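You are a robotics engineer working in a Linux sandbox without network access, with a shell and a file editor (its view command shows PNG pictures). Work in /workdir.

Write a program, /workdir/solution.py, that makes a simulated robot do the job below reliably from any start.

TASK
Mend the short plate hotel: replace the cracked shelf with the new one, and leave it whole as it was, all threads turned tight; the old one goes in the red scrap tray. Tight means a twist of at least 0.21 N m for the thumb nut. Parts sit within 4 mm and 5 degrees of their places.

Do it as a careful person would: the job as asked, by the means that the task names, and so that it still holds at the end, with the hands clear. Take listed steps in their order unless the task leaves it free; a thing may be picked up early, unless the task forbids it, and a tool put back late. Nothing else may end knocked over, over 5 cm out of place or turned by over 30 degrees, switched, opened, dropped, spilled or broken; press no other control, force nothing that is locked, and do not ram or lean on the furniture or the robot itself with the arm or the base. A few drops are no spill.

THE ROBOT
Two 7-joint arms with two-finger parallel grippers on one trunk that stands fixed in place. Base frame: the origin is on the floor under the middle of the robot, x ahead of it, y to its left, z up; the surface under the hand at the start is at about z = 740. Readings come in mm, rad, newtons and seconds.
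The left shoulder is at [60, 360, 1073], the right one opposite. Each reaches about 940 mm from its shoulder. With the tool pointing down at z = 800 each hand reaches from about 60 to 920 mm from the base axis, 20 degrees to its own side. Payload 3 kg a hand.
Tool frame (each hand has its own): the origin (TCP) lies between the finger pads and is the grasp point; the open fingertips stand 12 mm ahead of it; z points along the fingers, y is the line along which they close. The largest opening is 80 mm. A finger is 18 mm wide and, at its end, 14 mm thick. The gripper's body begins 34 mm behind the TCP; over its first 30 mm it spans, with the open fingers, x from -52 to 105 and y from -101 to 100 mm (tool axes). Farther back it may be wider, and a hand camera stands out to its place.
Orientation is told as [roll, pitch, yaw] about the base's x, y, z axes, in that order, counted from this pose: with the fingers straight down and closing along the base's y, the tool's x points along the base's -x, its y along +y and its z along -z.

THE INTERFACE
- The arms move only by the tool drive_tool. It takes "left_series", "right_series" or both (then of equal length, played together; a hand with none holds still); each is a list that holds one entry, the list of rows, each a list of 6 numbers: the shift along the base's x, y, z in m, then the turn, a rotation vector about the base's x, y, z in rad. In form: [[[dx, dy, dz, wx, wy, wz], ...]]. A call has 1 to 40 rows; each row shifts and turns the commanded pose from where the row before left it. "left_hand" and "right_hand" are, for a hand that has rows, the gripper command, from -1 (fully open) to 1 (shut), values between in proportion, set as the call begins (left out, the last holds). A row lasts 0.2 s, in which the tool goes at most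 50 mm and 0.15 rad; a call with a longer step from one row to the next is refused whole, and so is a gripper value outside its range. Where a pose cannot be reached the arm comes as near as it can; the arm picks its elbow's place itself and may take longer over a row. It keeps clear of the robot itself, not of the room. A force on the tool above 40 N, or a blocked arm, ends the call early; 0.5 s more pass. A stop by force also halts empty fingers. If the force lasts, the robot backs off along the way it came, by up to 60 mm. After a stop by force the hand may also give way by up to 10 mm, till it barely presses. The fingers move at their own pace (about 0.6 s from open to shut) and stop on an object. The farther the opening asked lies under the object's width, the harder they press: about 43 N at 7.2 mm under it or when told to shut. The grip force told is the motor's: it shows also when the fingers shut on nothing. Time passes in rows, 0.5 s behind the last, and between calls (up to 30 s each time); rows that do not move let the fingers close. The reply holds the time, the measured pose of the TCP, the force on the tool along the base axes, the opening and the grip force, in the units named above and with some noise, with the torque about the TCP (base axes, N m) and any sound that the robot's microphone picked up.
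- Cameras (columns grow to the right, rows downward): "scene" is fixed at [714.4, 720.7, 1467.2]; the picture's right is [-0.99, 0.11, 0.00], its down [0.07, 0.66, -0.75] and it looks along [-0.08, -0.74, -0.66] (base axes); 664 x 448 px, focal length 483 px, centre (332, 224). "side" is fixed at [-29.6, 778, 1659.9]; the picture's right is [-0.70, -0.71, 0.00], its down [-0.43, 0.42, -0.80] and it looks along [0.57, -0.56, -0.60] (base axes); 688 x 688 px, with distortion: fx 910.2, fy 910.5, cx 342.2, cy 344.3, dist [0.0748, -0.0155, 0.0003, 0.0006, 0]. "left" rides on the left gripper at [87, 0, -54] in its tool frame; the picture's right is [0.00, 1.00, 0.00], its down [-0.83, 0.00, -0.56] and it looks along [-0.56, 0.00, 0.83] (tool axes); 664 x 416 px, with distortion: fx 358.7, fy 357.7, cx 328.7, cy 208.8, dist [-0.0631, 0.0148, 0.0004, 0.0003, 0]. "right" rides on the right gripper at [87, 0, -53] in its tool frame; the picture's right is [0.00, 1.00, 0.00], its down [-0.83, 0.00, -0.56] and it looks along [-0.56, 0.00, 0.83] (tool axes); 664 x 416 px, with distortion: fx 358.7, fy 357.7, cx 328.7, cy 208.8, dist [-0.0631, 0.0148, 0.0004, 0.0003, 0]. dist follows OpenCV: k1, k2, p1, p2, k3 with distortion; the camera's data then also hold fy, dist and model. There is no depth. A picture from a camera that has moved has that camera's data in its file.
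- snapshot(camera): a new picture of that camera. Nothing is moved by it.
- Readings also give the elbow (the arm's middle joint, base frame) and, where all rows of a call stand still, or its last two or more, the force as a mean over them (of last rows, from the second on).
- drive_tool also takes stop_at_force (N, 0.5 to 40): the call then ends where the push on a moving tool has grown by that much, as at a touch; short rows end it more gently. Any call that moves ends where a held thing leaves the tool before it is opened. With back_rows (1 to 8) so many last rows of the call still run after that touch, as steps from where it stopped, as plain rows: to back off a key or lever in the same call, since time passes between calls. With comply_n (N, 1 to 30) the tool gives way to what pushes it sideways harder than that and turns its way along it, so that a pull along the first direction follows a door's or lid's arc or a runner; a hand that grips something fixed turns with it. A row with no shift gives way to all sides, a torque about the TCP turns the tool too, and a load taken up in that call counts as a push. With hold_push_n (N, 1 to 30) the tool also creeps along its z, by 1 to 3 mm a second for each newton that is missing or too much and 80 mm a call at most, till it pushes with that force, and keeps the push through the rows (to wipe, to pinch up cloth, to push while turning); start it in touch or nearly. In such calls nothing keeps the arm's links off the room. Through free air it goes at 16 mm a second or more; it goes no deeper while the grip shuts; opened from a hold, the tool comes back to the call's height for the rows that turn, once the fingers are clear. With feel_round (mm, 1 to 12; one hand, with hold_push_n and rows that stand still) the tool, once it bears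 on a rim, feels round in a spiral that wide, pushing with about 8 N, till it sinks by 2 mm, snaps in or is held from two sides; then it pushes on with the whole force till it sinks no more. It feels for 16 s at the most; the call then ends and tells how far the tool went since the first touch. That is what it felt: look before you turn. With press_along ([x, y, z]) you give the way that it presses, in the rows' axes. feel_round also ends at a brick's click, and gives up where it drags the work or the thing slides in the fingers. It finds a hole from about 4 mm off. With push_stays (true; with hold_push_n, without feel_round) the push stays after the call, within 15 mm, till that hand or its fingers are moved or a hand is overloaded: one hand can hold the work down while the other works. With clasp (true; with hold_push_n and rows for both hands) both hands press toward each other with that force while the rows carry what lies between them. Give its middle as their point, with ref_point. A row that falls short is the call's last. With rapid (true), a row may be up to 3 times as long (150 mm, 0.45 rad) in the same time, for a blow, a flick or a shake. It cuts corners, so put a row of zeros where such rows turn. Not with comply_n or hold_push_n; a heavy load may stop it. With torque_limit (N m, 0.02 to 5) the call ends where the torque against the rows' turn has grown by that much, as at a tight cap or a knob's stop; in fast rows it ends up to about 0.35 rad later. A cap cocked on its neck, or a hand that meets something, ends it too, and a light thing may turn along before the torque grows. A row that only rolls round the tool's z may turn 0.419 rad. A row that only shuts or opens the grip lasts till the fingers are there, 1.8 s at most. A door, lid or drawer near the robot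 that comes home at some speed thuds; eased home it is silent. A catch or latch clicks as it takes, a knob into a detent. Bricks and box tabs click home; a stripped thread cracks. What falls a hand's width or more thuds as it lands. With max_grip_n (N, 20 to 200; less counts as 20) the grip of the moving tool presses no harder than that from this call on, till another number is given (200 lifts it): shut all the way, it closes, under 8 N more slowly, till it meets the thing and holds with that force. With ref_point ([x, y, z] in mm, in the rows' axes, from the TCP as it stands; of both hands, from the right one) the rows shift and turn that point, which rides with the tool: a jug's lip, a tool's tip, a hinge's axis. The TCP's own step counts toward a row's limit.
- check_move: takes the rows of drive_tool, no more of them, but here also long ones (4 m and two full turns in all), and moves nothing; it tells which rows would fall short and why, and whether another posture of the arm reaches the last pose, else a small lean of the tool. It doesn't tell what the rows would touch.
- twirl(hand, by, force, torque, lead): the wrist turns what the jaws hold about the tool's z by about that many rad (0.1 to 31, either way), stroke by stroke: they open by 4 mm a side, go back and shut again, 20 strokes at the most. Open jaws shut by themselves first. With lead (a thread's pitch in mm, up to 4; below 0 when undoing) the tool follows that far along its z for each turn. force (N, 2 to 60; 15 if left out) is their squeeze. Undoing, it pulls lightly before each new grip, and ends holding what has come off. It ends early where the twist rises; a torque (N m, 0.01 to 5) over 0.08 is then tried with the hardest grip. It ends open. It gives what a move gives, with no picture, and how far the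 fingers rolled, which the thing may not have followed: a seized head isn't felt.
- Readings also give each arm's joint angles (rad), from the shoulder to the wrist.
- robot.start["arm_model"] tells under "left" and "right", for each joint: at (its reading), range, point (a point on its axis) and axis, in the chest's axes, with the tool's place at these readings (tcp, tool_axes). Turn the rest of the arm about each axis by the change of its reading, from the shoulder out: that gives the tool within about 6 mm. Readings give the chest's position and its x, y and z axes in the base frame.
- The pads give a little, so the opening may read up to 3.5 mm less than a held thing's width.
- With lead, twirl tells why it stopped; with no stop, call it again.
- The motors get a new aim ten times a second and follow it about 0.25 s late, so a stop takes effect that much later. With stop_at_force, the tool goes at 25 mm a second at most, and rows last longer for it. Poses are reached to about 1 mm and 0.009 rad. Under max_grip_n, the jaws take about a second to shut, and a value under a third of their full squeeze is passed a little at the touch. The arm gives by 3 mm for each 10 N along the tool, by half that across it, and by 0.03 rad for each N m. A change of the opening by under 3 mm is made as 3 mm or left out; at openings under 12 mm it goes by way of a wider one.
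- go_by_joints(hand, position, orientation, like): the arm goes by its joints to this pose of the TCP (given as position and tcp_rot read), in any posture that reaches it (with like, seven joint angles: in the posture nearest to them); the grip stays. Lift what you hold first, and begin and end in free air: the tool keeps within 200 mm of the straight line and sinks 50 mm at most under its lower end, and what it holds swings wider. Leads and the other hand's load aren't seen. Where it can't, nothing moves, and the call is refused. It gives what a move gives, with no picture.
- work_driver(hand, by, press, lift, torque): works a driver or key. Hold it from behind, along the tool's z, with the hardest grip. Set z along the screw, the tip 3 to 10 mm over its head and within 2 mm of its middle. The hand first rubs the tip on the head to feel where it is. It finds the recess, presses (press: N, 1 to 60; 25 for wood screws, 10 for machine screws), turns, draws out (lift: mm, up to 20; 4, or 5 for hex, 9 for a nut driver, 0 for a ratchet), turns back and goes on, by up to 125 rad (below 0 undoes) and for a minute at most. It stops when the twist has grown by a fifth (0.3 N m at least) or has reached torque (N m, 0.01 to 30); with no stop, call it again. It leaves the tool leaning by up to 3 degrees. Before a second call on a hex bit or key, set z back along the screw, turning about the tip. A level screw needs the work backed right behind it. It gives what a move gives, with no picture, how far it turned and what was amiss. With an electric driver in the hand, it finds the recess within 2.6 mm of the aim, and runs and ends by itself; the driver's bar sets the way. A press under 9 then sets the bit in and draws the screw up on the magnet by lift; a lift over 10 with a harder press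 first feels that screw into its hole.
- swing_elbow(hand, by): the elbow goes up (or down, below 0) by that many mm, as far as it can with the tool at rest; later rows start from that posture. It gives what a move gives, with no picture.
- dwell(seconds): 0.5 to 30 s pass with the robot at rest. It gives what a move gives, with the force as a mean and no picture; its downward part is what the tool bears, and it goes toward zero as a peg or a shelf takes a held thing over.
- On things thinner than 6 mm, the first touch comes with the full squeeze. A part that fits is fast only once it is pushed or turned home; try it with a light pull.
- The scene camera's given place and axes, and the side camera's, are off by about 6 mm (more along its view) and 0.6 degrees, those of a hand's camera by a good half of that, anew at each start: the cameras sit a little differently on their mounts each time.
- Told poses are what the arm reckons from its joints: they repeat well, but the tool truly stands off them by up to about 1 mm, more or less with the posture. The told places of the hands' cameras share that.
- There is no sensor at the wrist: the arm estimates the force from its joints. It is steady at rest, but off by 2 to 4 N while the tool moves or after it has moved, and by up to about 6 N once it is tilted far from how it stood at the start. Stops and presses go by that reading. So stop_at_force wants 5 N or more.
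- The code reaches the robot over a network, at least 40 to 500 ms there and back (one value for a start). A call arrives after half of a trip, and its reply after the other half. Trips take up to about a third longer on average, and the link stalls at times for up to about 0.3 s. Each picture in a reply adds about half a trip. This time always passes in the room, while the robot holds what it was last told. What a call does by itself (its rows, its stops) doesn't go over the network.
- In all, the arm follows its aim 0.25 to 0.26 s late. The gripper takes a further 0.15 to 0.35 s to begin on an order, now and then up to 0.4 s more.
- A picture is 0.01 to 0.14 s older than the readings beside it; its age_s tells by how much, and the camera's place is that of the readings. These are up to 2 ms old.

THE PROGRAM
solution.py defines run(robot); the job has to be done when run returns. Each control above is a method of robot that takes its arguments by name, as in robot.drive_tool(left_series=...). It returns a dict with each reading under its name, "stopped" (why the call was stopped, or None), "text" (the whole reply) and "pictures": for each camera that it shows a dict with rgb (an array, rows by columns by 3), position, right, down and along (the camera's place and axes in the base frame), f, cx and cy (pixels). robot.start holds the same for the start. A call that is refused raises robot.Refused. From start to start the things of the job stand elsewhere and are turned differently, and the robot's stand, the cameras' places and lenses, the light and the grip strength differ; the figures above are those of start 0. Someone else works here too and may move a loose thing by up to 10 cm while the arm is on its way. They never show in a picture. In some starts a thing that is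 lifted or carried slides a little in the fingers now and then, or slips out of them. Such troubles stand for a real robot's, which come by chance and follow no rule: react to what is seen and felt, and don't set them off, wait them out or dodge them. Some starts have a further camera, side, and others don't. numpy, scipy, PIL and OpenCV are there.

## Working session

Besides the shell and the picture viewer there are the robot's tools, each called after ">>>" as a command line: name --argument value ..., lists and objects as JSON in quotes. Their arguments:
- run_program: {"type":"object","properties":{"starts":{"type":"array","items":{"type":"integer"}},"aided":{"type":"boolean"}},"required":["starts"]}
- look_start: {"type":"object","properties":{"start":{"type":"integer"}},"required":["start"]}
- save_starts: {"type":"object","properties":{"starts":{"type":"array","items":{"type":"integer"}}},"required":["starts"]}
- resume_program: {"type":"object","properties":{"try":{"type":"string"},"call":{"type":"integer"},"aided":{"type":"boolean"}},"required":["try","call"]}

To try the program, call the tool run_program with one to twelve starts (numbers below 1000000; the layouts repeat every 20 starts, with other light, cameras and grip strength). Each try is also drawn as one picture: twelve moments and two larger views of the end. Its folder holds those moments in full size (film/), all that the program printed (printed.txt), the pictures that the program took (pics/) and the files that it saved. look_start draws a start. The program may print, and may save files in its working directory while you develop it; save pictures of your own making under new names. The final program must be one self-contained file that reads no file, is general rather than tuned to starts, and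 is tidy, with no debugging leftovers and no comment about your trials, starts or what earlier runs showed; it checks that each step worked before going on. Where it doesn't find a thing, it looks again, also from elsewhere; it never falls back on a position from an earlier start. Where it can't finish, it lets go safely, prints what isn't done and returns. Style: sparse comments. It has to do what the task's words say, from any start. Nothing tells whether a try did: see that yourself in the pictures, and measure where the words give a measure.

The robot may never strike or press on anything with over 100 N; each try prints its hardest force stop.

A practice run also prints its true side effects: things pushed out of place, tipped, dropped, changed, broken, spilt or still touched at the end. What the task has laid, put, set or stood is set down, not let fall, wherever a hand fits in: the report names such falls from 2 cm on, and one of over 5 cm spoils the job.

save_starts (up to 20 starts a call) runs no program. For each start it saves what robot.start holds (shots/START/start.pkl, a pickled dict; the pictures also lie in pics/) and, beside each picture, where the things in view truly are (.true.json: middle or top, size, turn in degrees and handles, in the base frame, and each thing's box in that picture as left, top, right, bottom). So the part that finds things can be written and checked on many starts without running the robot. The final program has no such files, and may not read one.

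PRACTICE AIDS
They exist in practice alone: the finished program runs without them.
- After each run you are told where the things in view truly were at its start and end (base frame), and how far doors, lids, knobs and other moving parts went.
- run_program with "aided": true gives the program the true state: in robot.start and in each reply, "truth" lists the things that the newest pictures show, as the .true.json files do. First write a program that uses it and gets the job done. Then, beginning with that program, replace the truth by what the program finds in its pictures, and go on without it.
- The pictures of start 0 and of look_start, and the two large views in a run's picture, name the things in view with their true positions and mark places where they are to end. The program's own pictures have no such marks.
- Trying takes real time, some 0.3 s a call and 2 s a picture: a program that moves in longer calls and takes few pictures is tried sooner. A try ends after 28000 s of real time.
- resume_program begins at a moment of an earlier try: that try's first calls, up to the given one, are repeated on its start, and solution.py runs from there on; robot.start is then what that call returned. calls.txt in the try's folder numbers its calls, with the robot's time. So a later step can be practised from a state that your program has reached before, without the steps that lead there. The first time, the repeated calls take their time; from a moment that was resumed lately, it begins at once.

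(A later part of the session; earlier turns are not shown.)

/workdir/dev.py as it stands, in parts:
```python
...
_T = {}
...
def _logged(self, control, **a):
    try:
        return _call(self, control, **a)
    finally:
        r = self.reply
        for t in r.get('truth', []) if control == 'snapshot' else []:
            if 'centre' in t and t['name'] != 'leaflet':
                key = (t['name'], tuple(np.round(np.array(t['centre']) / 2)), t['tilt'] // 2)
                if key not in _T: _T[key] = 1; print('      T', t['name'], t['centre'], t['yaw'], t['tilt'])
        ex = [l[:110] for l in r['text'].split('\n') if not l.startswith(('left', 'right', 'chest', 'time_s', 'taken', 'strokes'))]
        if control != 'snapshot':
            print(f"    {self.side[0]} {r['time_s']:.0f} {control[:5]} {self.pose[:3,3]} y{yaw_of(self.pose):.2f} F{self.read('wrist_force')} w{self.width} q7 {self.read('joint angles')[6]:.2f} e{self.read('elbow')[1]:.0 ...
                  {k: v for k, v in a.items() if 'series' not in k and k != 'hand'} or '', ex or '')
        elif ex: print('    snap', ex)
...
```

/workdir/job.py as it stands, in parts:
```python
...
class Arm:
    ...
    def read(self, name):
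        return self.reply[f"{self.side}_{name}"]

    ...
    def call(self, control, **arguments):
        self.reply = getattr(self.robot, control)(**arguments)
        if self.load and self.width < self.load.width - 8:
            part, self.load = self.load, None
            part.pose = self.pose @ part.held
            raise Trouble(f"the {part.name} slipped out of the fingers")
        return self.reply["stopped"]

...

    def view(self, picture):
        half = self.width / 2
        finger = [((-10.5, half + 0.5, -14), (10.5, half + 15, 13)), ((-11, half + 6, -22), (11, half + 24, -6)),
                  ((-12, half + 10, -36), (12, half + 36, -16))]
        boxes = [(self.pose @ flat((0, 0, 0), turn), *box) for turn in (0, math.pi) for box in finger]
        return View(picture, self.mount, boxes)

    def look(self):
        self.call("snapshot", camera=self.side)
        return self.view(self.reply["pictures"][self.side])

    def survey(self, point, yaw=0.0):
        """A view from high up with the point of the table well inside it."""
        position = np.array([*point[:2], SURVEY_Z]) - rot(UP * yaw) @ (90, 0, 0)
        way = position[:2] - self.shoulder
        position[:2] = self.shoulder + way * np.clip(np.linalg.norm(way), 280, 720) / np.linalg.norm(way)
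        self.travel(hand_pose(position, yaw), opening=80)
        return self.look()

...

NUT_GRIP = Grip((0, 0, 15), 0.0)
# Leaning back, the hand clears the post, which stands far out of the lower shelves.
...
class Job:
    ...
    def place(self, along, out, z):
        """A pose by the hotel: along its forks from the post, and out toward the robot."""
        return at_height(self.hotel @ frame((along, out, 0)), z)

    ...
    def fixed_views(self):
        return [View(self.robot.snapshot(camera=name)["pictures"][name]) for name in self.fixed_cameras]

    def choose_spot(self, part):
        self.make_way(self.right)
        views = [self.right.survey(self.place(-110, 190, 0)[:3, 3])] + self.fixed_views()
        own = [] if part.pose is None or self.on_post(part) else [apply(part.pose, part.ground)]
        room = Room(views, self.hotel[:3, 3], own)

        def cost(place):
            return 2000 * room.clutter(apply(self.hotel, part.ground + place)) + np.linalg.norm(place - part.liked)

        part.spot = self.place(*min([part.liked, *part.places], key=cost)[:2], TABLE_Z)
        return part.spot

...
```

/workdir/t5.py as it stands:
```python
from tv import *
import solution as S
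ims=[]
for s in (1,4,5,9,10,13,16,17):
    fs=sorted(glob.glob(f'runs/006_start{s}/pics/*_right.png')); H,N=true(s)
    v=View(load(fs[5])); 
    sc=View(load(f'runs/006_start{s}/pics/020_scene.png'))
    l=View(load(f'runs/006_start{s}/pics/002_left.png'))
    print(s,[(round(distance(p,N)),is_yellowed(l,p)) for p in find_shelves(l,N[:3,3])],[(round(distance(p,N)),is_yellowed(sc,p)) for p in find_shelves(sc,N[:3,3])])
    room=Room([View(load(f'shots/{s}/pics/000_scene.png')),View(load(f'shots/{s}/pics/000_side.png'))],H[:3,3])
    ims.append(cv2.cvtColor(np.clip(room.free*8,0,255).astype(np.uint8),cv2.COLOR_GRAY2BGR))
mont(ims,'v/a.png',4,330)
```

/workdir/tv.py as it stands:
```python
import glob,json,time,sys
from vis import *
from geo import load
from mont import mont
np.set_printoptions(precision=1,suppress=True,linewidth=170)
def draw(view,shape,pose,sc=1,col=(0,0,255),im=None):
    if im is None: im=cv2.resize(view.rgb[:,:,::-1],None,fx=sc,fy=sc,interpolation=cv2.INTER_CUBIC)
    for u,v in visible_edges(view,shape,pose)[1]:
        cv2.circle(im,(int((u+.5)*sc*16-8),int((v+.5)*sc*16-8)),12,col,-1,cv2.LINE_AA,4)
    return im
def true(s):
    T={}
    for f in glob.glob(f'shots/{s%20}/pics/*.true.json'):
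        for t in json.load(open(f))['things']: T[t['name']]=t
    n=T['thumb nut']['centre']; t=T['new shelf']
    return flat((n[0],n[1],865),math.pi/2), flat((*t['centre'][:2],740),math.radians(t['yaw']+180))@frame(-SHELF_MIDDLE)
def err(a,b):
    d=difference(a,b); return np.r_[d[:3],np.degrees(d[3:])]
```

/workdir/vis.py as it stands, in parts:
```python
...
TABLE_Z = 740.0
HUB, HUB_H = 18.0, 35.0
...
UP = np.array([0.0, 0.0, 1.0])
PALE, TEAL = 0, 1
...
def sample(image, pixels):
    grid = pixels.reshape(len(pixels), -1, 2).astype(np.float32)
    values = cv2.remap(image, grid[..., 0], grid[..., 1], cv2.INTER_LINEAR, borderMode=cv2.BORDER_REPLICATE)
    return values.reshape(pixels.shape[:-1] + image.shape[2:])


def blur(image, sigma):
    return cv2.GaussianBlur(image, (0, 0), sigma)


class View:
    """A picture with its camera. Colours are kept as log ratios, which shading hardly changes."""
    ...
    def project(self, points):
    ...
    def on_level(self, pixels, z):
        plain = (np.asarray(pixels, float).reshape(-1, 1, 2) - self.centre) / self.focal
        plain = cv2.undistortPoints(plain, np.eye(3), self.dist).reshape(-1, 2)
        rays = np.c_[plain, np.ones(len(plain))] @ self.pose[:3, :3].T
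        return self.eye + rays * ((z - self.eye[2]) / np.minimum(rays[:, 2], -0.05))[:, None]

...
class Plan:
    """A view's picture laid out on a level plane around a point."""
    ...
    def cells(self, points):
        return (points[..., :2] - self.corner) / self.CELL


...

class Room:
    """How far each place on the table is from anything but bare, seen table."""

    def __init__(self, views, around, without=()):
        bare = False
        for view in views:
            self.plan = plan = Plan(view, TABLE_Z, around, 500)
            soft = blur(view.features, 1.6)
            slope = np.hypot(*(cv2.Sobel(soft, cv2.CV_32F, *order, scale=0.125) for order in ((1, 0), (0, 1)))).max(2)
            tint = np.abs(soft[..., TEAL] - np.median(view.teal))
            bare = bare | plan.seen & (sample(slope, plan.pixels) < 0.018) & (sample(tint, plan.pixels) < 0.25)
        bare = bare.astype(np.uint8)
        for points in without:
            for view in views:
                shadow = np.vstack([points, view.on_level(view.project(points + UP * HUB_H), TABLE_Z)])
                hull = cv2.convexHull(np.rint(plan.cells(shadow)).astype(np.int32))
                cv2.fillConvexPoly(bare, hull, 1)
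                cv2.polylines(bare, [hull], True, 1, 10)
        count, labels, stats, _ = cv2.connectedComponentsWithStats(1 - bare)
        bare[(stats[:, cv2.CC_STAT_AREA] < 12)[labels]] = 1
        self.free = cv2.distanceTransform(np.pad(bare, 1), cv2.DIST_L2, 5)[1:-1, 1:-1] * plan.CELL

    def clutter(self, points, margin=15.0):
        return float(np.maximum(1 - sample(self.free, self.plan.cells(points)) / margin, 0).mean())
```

View /workdir/v/a.png

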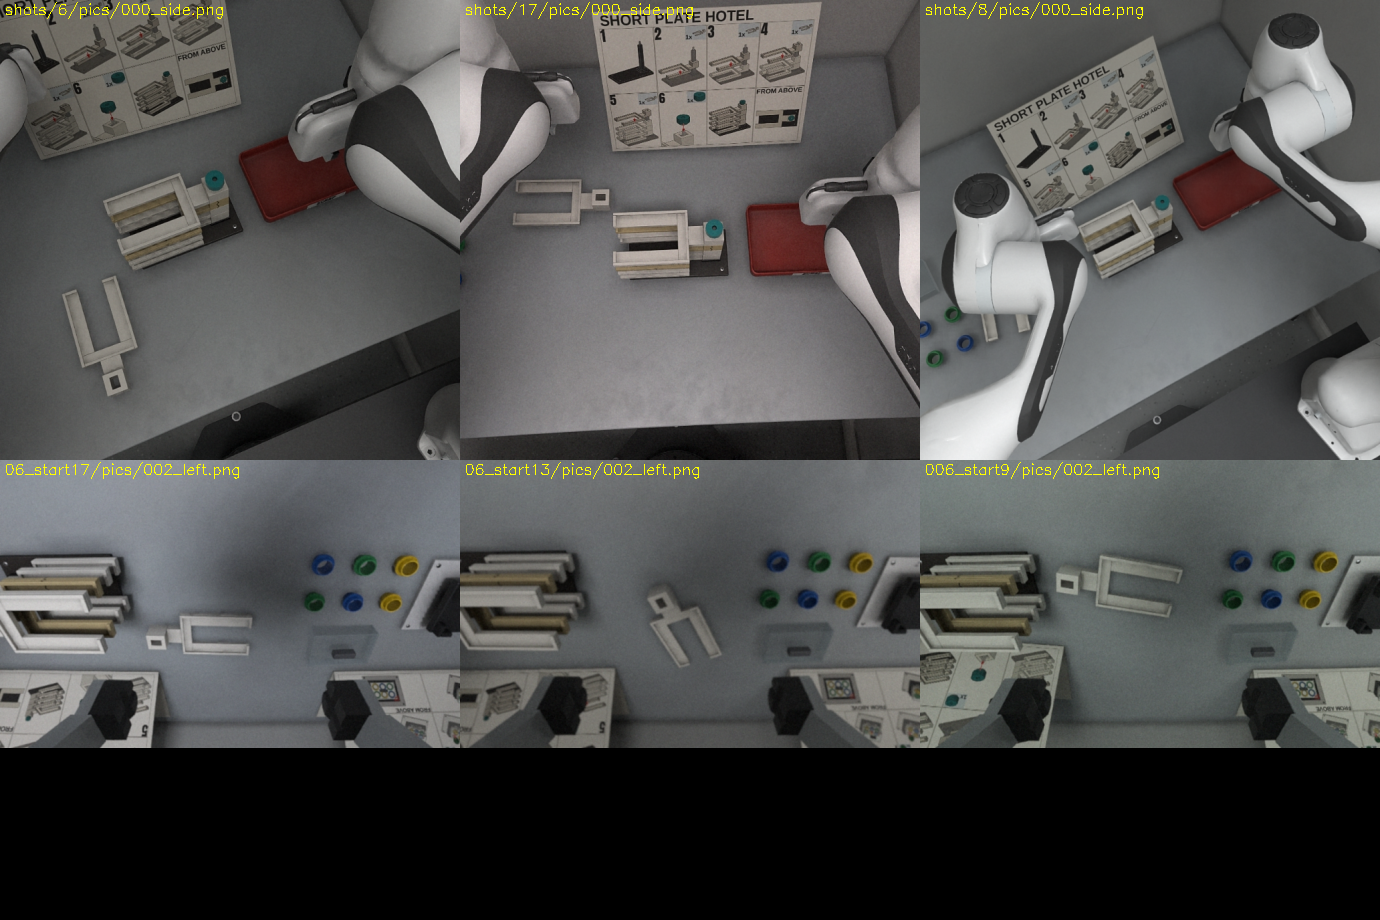

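```bash
cd /workdir; cat runs/006_start17/printed.txt | tail -5; tail -3 runs/006_start17/calls.txt; sed -i 's/NUT_GRIP = Grip((0, 0, 15), 0.0)/NUT_GRIP = Grip((0, 0, 15), -math.pi \/ 2)/' job.py; sed -i 's/(1,4,5,9,10,13,16,17)/(1,4,5,9,10,13,16)/' t5.py; cat vis.py job.py dev.py > solution.py; python3 t5.py
```

```text
15 26.2 s drive_tool
16 26.5 s snapshot
17 27.0 s snapshot
1 [(7, np.False_)] [(13, np.False_)]
4 [(7, np.False_)] [(18, np.False_)]
5 [(7, np.False_)] [(29, np.False_)]
9 [(3, np.False_)] []
10 [(9, np.False_)] [(12, np.False_)]
13 [(8, np.False_)] [(9, np.False_)]
16 [] [(21, np.False_)]
```

View /workdir/v/a.png

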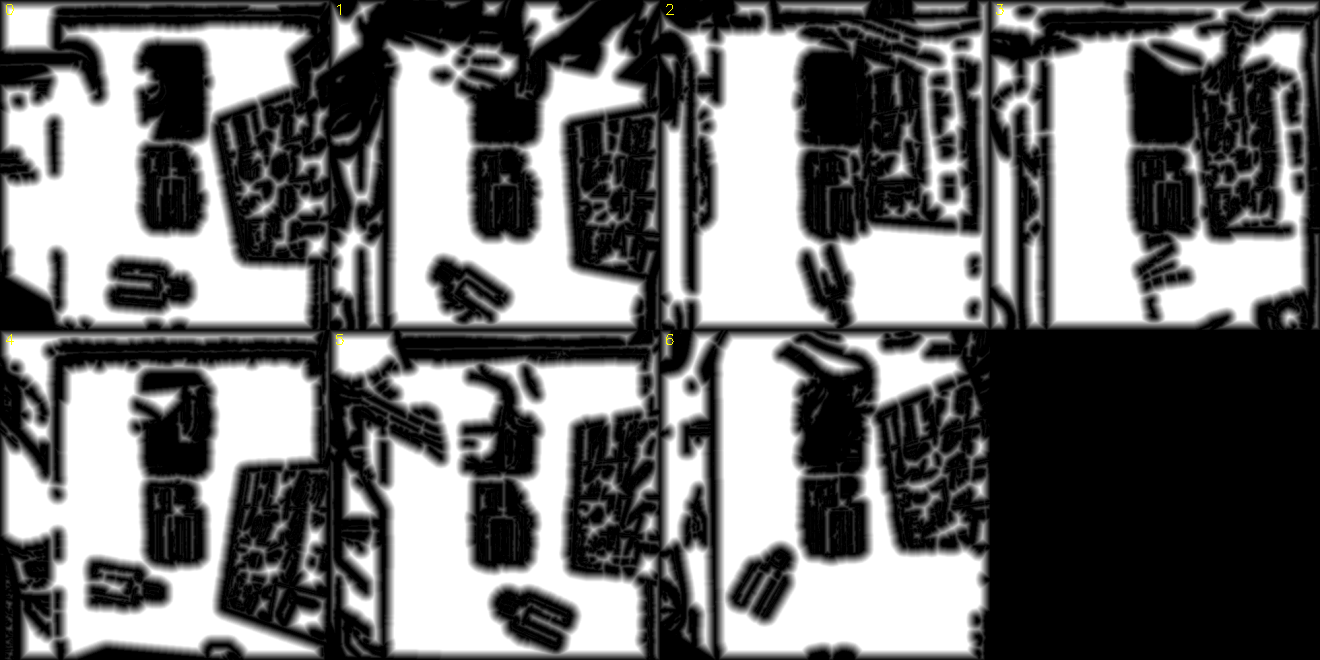

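```bash
cd /workdir; python3 - <<'E'
s=open('vis.py').read()
i=s.index('class Room:')
s=s[:i]+'''class Room:
    """How far each place on the table is from anything but bare, seen table."""

    def __init__(self, view, around, without=()):
        self.plan = plan = Plan(view, TABLE_Z, around, 500)
        soft = blur(view.features, 1.6)
        slope = np.hypot(*(cv2.Sobel(soft, cv2.CV_32F, *order, scale=0.125) for order in ((1, 0), (0, 1)))).max(2)
        tint = np.abs(soft[..., TEAL] - np.median(view.teal))
        bare = (plan.seen & (sample(slope, plan.pixels) < 0.018) & (sample(tint, plan.pixels) < 0.25)).astype(np.uint8)
        for points in without:
            shadow = np.vstack([points, view.on_level(view.project(points + UP * HUB_H), TABLE_Z)])
            hull = cv2.convexHull(np.rint(plan.cells(shadow)).astype(np.int32))
            cv2.fillConvexPoly(bare, hull, 1)
            cv2.polylines(bare, [hull], True, 1, 10)
        _, labels, stats, _ = cv2.connectedComponentsWithStats(1 - bare)
        bare[(stats[:, cv2.CC_STAT_AREA] < 12)[labels]] = 1
        self.free = cv2.distanceTransform(np.pad(bare, 1), cv2.DIST_L2, 5)[1:-1, 1:-1] * plan.CELL

    def clutter(self, points, margin=15.0):
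        return float(np.maximum(1 - sample(self.free, self.plan.cells(points)) / margin, 0).mean())
'''
open('vis.py','w').write(s)
s=open('job.py').read()
s=s.replace('''        views = [self.right.survey(self.place(-110, 190, 0)[:3, 3])] + self.fixed_views()
''','''        view = self.right.survey(self.place(-70, 190, 0)[:3, 3])
''').replace("Room(views,","Room(view,")
open('job.py','w').write(s)
E
cat vis.py job.py dev.py > solution.py; python3 -c "import solution"
```

```text
(no output)
```

>>> run_program --starts '[0,9,17]' --aided true

```text
start 0: the program crashed; ended at 0 s after 1 calls; force stops 0; side effects: none; picture: runs/013_start0/film.png
truly, at the start (base frame, mm): shelf middle [675.0, -21.0, 777.0], turned -90.0 degrees; shelf middle [675.0, -21.0, 812.0], turned -90.0 degrees; new shelf middle [735.0, 245.0, 757.0], turned 100.0 degrees; shelf middle [675.0, -21.0, 882.0], turned -90.0 degrees; thumb nut middle [675.0, -105.0, 910.0], turned -90.0 degrees; cracked shelf middle [675.0, -21.0, 847.0], turned -90.0 degrees; scrap top [695.0, -310.0, 744.0], turned -90.0 degrees; blue well insert middle [640.0, 420.0, 753.0], turned -90.0 degrees; green well insert middle [715.0, 420.0, 753.0], turned -90.0 degrees
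truly, at the end (base frame, mm): shelf middle [675.0, -21.0, 777.0], turned -90.0 degrees; shelf middle [675.0, -21.0, 812.0], turned -90.0 degrees; new shelf middle [735.0, 245.0, 757.0], turned 100.0 degrees; shelf middle [675.0, -21.0, 882.0], turned -90.0 degrees; thumb nut middle [675.0, -105.0, 910.0], turned -90.0 degrees; cracked shelf middle [675.0, -21.0, 847.0], turned -90.0 degrees; scrap top [695.0, -310.0, 744.0], turned -90.0 degrees; blue well insert middle [640.0, 420.0, 753.0], turned -90.0 degrees; green well insert middle [715.0, 420.0, 753.0], turned -90.0 degrees
> find_hotel
      T shelf [675.0, -21.0, 777.0] -90.0 0
      T shelf [675.0, -21.0, 812.0] -90.0 0
      T new shelf [735.0, 245.0, 757.0] 100.0 0
      T shelf [675.0, -21.0, 882.0] -90.0 0
      T thumb nut [675.0, -105.0, 910.0] -90.0 0
      T cracked shelf [675.0, -21.0, 847.0] -90.0 0
      T blue well insert [640.0, 420.0, 753.0] -90.0 0
      T green well insert [715.0, 420.0, 753.0] -90.0 0
Traceback (most recent call last):
  File "solution.py", line 1090, in run
    Job(robot).run()
    ~~~~~~~~~~~~~~^^
  File "solution.py", line 672, in run
    if not self.persist(name, part, step):
           ~~~~~~~~~~~~^^^^^^^^^^^^^^^^^^
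  File "solution.py", line 686, in persist
    step()
    ~~~~^^
  File "solution.py", line 1119, in g
    r = f(self, *a, **k)
  File "solution.py", line 764, in find_hotel
    self.hotel = self.search_hotel()
                 ~~~~~~~~~~~~~~~~~^^
  File "solution.py", line 755, in search_hotel
    for view in views():
                ~~~~~^^
  File "solution.py", line 749, in views
    yield self.right.look()
          ~~~~~~~~~~~~~~~^^
  File "solution.py", line 585, in look
    return self.view(self.reply["pictures"][self.side])
           ~~~~~~~~~^^^^^^^^^^^^^^^^^^^^^^^^^^^^^^^^^^^
  File "solution.py", line 577, in view
    half = self.width / 2
           ^^^^^^^^^^
  File "solution.py", line 497, in width
    return self.read("grip_width")
           ~~~~~~~~~^^^^^^^^^^^^^^
  File "solution.py", line 489, in read
    return self.reply[f"{self.side}_{name}"]
           ~~~~~~~~~~^^^^^^^^^^^^^^^^^^^^^^^
KeyError: 'right_grip_width'

start 9: the program crashed; ended at 1 s after 1 calls; force stops 0; side effects: none; picture: runs/013_start9/film.png
truly, at the start (base frame, mm): shelf middle [575.0, -21.0, 777.0], turned -90.0 degrees; shelf middle [575.0, -21.0, 812.0], turned -90.0 degrees; new shelf middle [588.0, 216.0, 757.0], turned -101.0 degrees; shelf middle [575.0, -21.0, 882.0], turned -90.0 degrees; thumb nut middle [575.0, -105.0, 910.0], turned -90.0 degrees; cracked shelf middle [575.0, -21.0, 847.0], turned -90.0 degrees; scrap top [595.0, -310.0, 744.0], turned -90.0 degrees; red scrap tray middle [595.0, -310.0, 755.0], turned -90.0 degrees; leaflet middle [815.0, -132.0, 873.0], turned -96.0 degrees
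truly, at the end (base frame, mm): shelf middle [575.0, -21.0, 777.0], turned -90.0 degrees; shelf middle [575.0, -21.0, 812.0], turned -90.0 degrees; new shelf middle [588.0, 216.0, 757.0], turned -101.0 degrees; shelf middle [575.0, -21.0, 882.0], turned -90.0 degrees; thumb nut middle [575.0, -105.0, 910.0], turned -90.0 degrees; cracked shelf middle [575.0, -21.0, 847.0], turned -90.0 degrees; scrap top [595.0, -310.0, 744.0], turned -90.0 degrees; red scrap tray middle [595.0, -310.0, 755.0], turned -90.0 degrees; leaflet middle [815.0, -132.0, 873.0], turned -96.0 degrees
> find_hotel
      T shelf [575.0, -21.0, 777.0] -90.0 0
      T shelf [575.0, -21.0, 812.0] -90.0 0
      T new shelf [588.0, 216.0, 757.0] -101.0 0
      T shelf [575.0, -21.0, 882.0] -90.0 0
      T thumb nut [575.0, -105.0, 910.0] -90.0 0
      T cracked shelf [575.0, -21.0, 847.0] -90.0 0
      T red scrap tray [595.0, -310.0, 755.0] -90.0 0
Traceback (most recent call last):
  File "solution.py", line 1090, in run
    Job(robot).run()
    ~~~~~~~~~~~~~~^^
  File "solution.py", line 672, in run
    if not self.persist(name, part, step):
           ~~~~~~~~~~~~^^^^^^^^^^^^^^^^^^
  File "solution.py", line 686, in persist
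    step()
    ~~~~^^
  File "solution.py", line 1119, in g
    r = f(self, *a, **k)
  File "solution.py", line 764, in find_hotel
    self.hotel = self.search_hotel()
                 ~~~~~~~~~~~~~~~~~^^
  File "solution.py", line 755, in search_hotel
    for view in views():
                ~~~~~^^
  File "solution.py", line 749, in views
    yield self.right.look()
          ~~~~~~~~~~~~~~~^^
  File "solution.py", line 585, in look
    return self.view(self.reply["pictures"][self.side])
           ~~~~~~~~~^^^^^^^^^^^^^^^^^^^^^^^^^^^^^^^^^^^
  File "solution.py", line 577, in view
    half = self.width / 2
           ^^^^^^^^^^
  File "solution.py", line 497, in width
    return self.read("grip_width")
           ~~~~~~~~~^^^^^^^^^^^^^^
  File "solution.py", line 489, in read
    return self.reply[f"{self.side}_{name}"]
           ~~~~~~~~~~^^^^^^^^^^^^^^^^^^^^^^^
KeyError: 'right_grip_width'

start 17: the program crashed; ended at 1 s after 1 calls; force stops 0; side effects: none; picture: runs/013_start17/film.png
truly, at the start (base frame, mm): shelf middle [575.0, -21.0, 777.0], turned -90.0 degrees; shelf middle [575.0, -21.0, 812.0], turned -90.0 degrees; new shelf middle [701.0, 205.0, 757.0], turned -92.0 degrees; shelf middle [575.0, -21.0, 882.0], turned -90.0 degrees; thumb nut middle [575.0, -105.0, 910.0], turned -90.0 degrees; cracked shelf middle [575.0, -21.0, 847.0], turned -90.0 degrees; scrap top [595.0, -310.0, 744.0], turned -90.0 degrees; red scrap tray middle [595.0, -310.0, 755.0], turned -90.0 degrees; green well insert middle [615.0, 420.0, 753.0], turned -90.0 degrees
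truly, at the end (base frame, mm): shelf middle [575.0, -21.0, 777.0], turned -90.0 degrees; shelf middle [575.0, -21.0, 812.0], turned -90.0 degrees; new shelf middle [701.0, 205.0, 757.0], turned -92.0 degrees; shelf middle [575.0, -21.0, 882.0], turned -90.0 degrees; thumb nut middle [575.0, -105.0, 910.0], turned -90.0 degrees; cracked shelf middle [575.0, -21.0, 847.0], turned -90.0 degrees; scrap top [595.0, -310.0, 744.0], turned -90.0 degrees; red scrap tray middle [595.0, -310.0, 755.0], turned -90.0 degrees; green well insert middle [615.0, 420.0, 753.0], turned -90.0 degrees
> find_hotel
      T shelf [575.0, -21.0, 777.0] -90.0 0
      T shelf [575.0, -21.0, 812.0] -90.0 0
      T new shelf [701.0, 205.0, 757.0] -92.0 0
      T shelf [575.0, -21.0, 882.0] -90.0 0
      T thumb nut [575.0, -105.0, 910.0] -90.0 0
      T cracked shelf [575.0, -21.0, 847.0] -90.0 0
      T red scrap tray [595.0, -310.0, 755.0] -90.0 0
      T green well insert [615.0, 420.0, 753.0] -90.0 0
Traceback (most recent call last):
  File "solution.py", line 1090, in run
    Job(robot).run()
    ~~~~~~~~~~~~~~^^
  File "solution.py", line 672, in run
    if not self.persist(name, part, step):
           ~~~~~~~~~~~~^^^^^^^^^^^^^^^^^^
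  File "solution.py", line 686, in persist
    step()
    ~~~~^^
  File "solution.py", line 1119, in g
    r = f(self, *a, **k)
  File "solution.py", line 764, in find_hotel
    self.hotel = self.search_hotel()
                 ~~~~~~~~~~~~~~~~~^^
  File "solution.py", line 755, in search_hotel
    for view in views():
                ~~~~~^^
  File "solution.py", line 749, in views
    yield self.right.look()
          ~~~~~~~~~~~~~~~^^
  File "solution.py", line 585, in look
    return self.view(self.reply["pictures"][self.side])
           ~~~~~~~~~^^^^^^^^^^^^^^^^^^^^^^^^^^^^^^^^^^^
  File "solution.py", line 577, in view
    half = self.width / 2
           ^^^^^^^^^^
  File "solution.py", line 497, in width
    return self.read("grip_width")
           ~~~~~~~~~^^^^^^^^^^^^^^
  File "solution.py", line 489, in read
    return self.reply[f"{self.side}_{name}"]
           ~~~~~~~~~~^^^^^^^^^^^^^^^^^^^^^^^
KeyError: 'right_grip_width'
```

```bash
cd /workdir; python3 - <<'E'
s=open('job.py').read()
s=s.replace('''    def view(self, picture):
        half''','''    def look(self):
        half''').replace('''        return View(picture, self.mount, boxes)

    def look(self):
        self.call("snapshot", camera=self.side)
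        return self.view(self.reply["pictures"][self.side])
''','''        return View(self.robot.snapshot(camera=self.side)["pictures"][self.side], self.mount, boxes)
''')
open('job.py','w').write(s)
s=open('dev.py').read()
a=s.index("        for t in r.get('truth'"); b=s.index("        ex = [")
s=s[:a]+s[b:]
s+='''
class _Robot:
    def __init__(self, robot): self._r = robot
    def __getattr__(self, n): return getattr(self._r, n)
    def snapshot(self, **a):
        r = self._r.snapshot(**a)
        for t in r.get('truth', []):
            if 'centre' in t and t['name'] != 'leaflet':
                key = (t['name'], tuple(np.round(np.array(t['centre']) / 2)), t['tilt'] // 2)
                if key not in _T: _T[key] = 1; print('      T', t['name'], t['centre'], t['yaw'], t['tilt'])
        return r
_print = print
_lines = []
def print(*a):
    line = ' '.join(map(str, a)); _lines.append(line)
    if not line.startswith((' ', '>')): _print(line[:200])
def run(robot):
    try:
        Job(_Robot(robot)).run()
    finally:
        open('log.txt', 'w').write('\\n'.join(_lines) + '\\n')
'''
open('dev.py','w').write(s)
E
cat > build.sh <<'E'
cat vis.py job.py $1 > solution.py; python3 -c "import solution"; python3 -m pyflakes solution.py 2>/dev/null
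E
sh build.sh dev.py; wc -l vis.py job.py
```

```text
  446 vis.py
  640 job.py
 1086 total
```

>>> run_program --starts '[0]' --aided true

```text
start 0: the program ran to its end; ended at 735 s after 255 calls; force stops 0; side effects: none; picture: runs/014_start0/film.png
truly, at the start (base frame, mm): shelf middle [675.0, -21.0, 777.0], turned -90.0 degrees; shelf middle [675.0, -21.0, 812.0], turned -90.0 degrees; new shelf middle [735.0, 245.0, 757.0], turned 100.0 degrees; shelf middle [675.0, -21.0, 882.0], turned -90.0 degrees; thumb nut middle [675.0, -105.0, 910.0], turned -90.0 degrees; cracked shelf middle [675.0, -21.0, 847.0], turned -90.0 degrees; scrap top [695.0, -310.0, 744.0], turned -90.0 degrees; blue well insert middle [640.0, 420.0, 753.0], turned -90.0 degrees; green well insert middle [715.0, 420.0, 753.0], turned -90.0 degrees
truly, at the end (base frame, mm): shelf middle [675.0, -21.0, 777.0], turned -90.0 degrees; shelf middle [675.0, -21.0, 812.0], turned -90.0 degrees; new shelf middle [675.0, -21.0, 847.0], turned -90.0 degrees; shelf middle [675.0, -21.0, 882.0], turned -90.0 degrees; thumb nut middle [675.0, -105.0, 910.0], turned 94.0 degrees; cracked shelf middle [698.0, -302.0, 761.0], turned -90.0 degrees; scrap top [695.0, -310.0, 744.0], turned -90.0 degrees; leaflet middle [926.0, -141.0, 873.0], turned -81.0 degrees; red scrap tray middle [695.0, -310.0, 755.0], turned -90.0 degrees; blue well insert middle [640.0, 420.0, 753.0], turned -90.0 degrees; green well insert middle [640.0, 492.0, 753.0], turned -90.0 degrees; green well insert middle [715.0, 420.0, 753.0], turned -90.0 degrees; blue well insert middle [715.0, 492.0, 753.0], turned -90.0 degrees; yellow well insert middle [640.0, 565.0, 753.0], turned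 -90.0 degrees; yellow well insert middle [715.0, 565.0, 753.0], turned -90.0 degrees; deep lid middle [825.0, 495.0, 764.0], turned -88.0 degrees
The hotel is mended and the cracked shelf is in the scrap tray.
```

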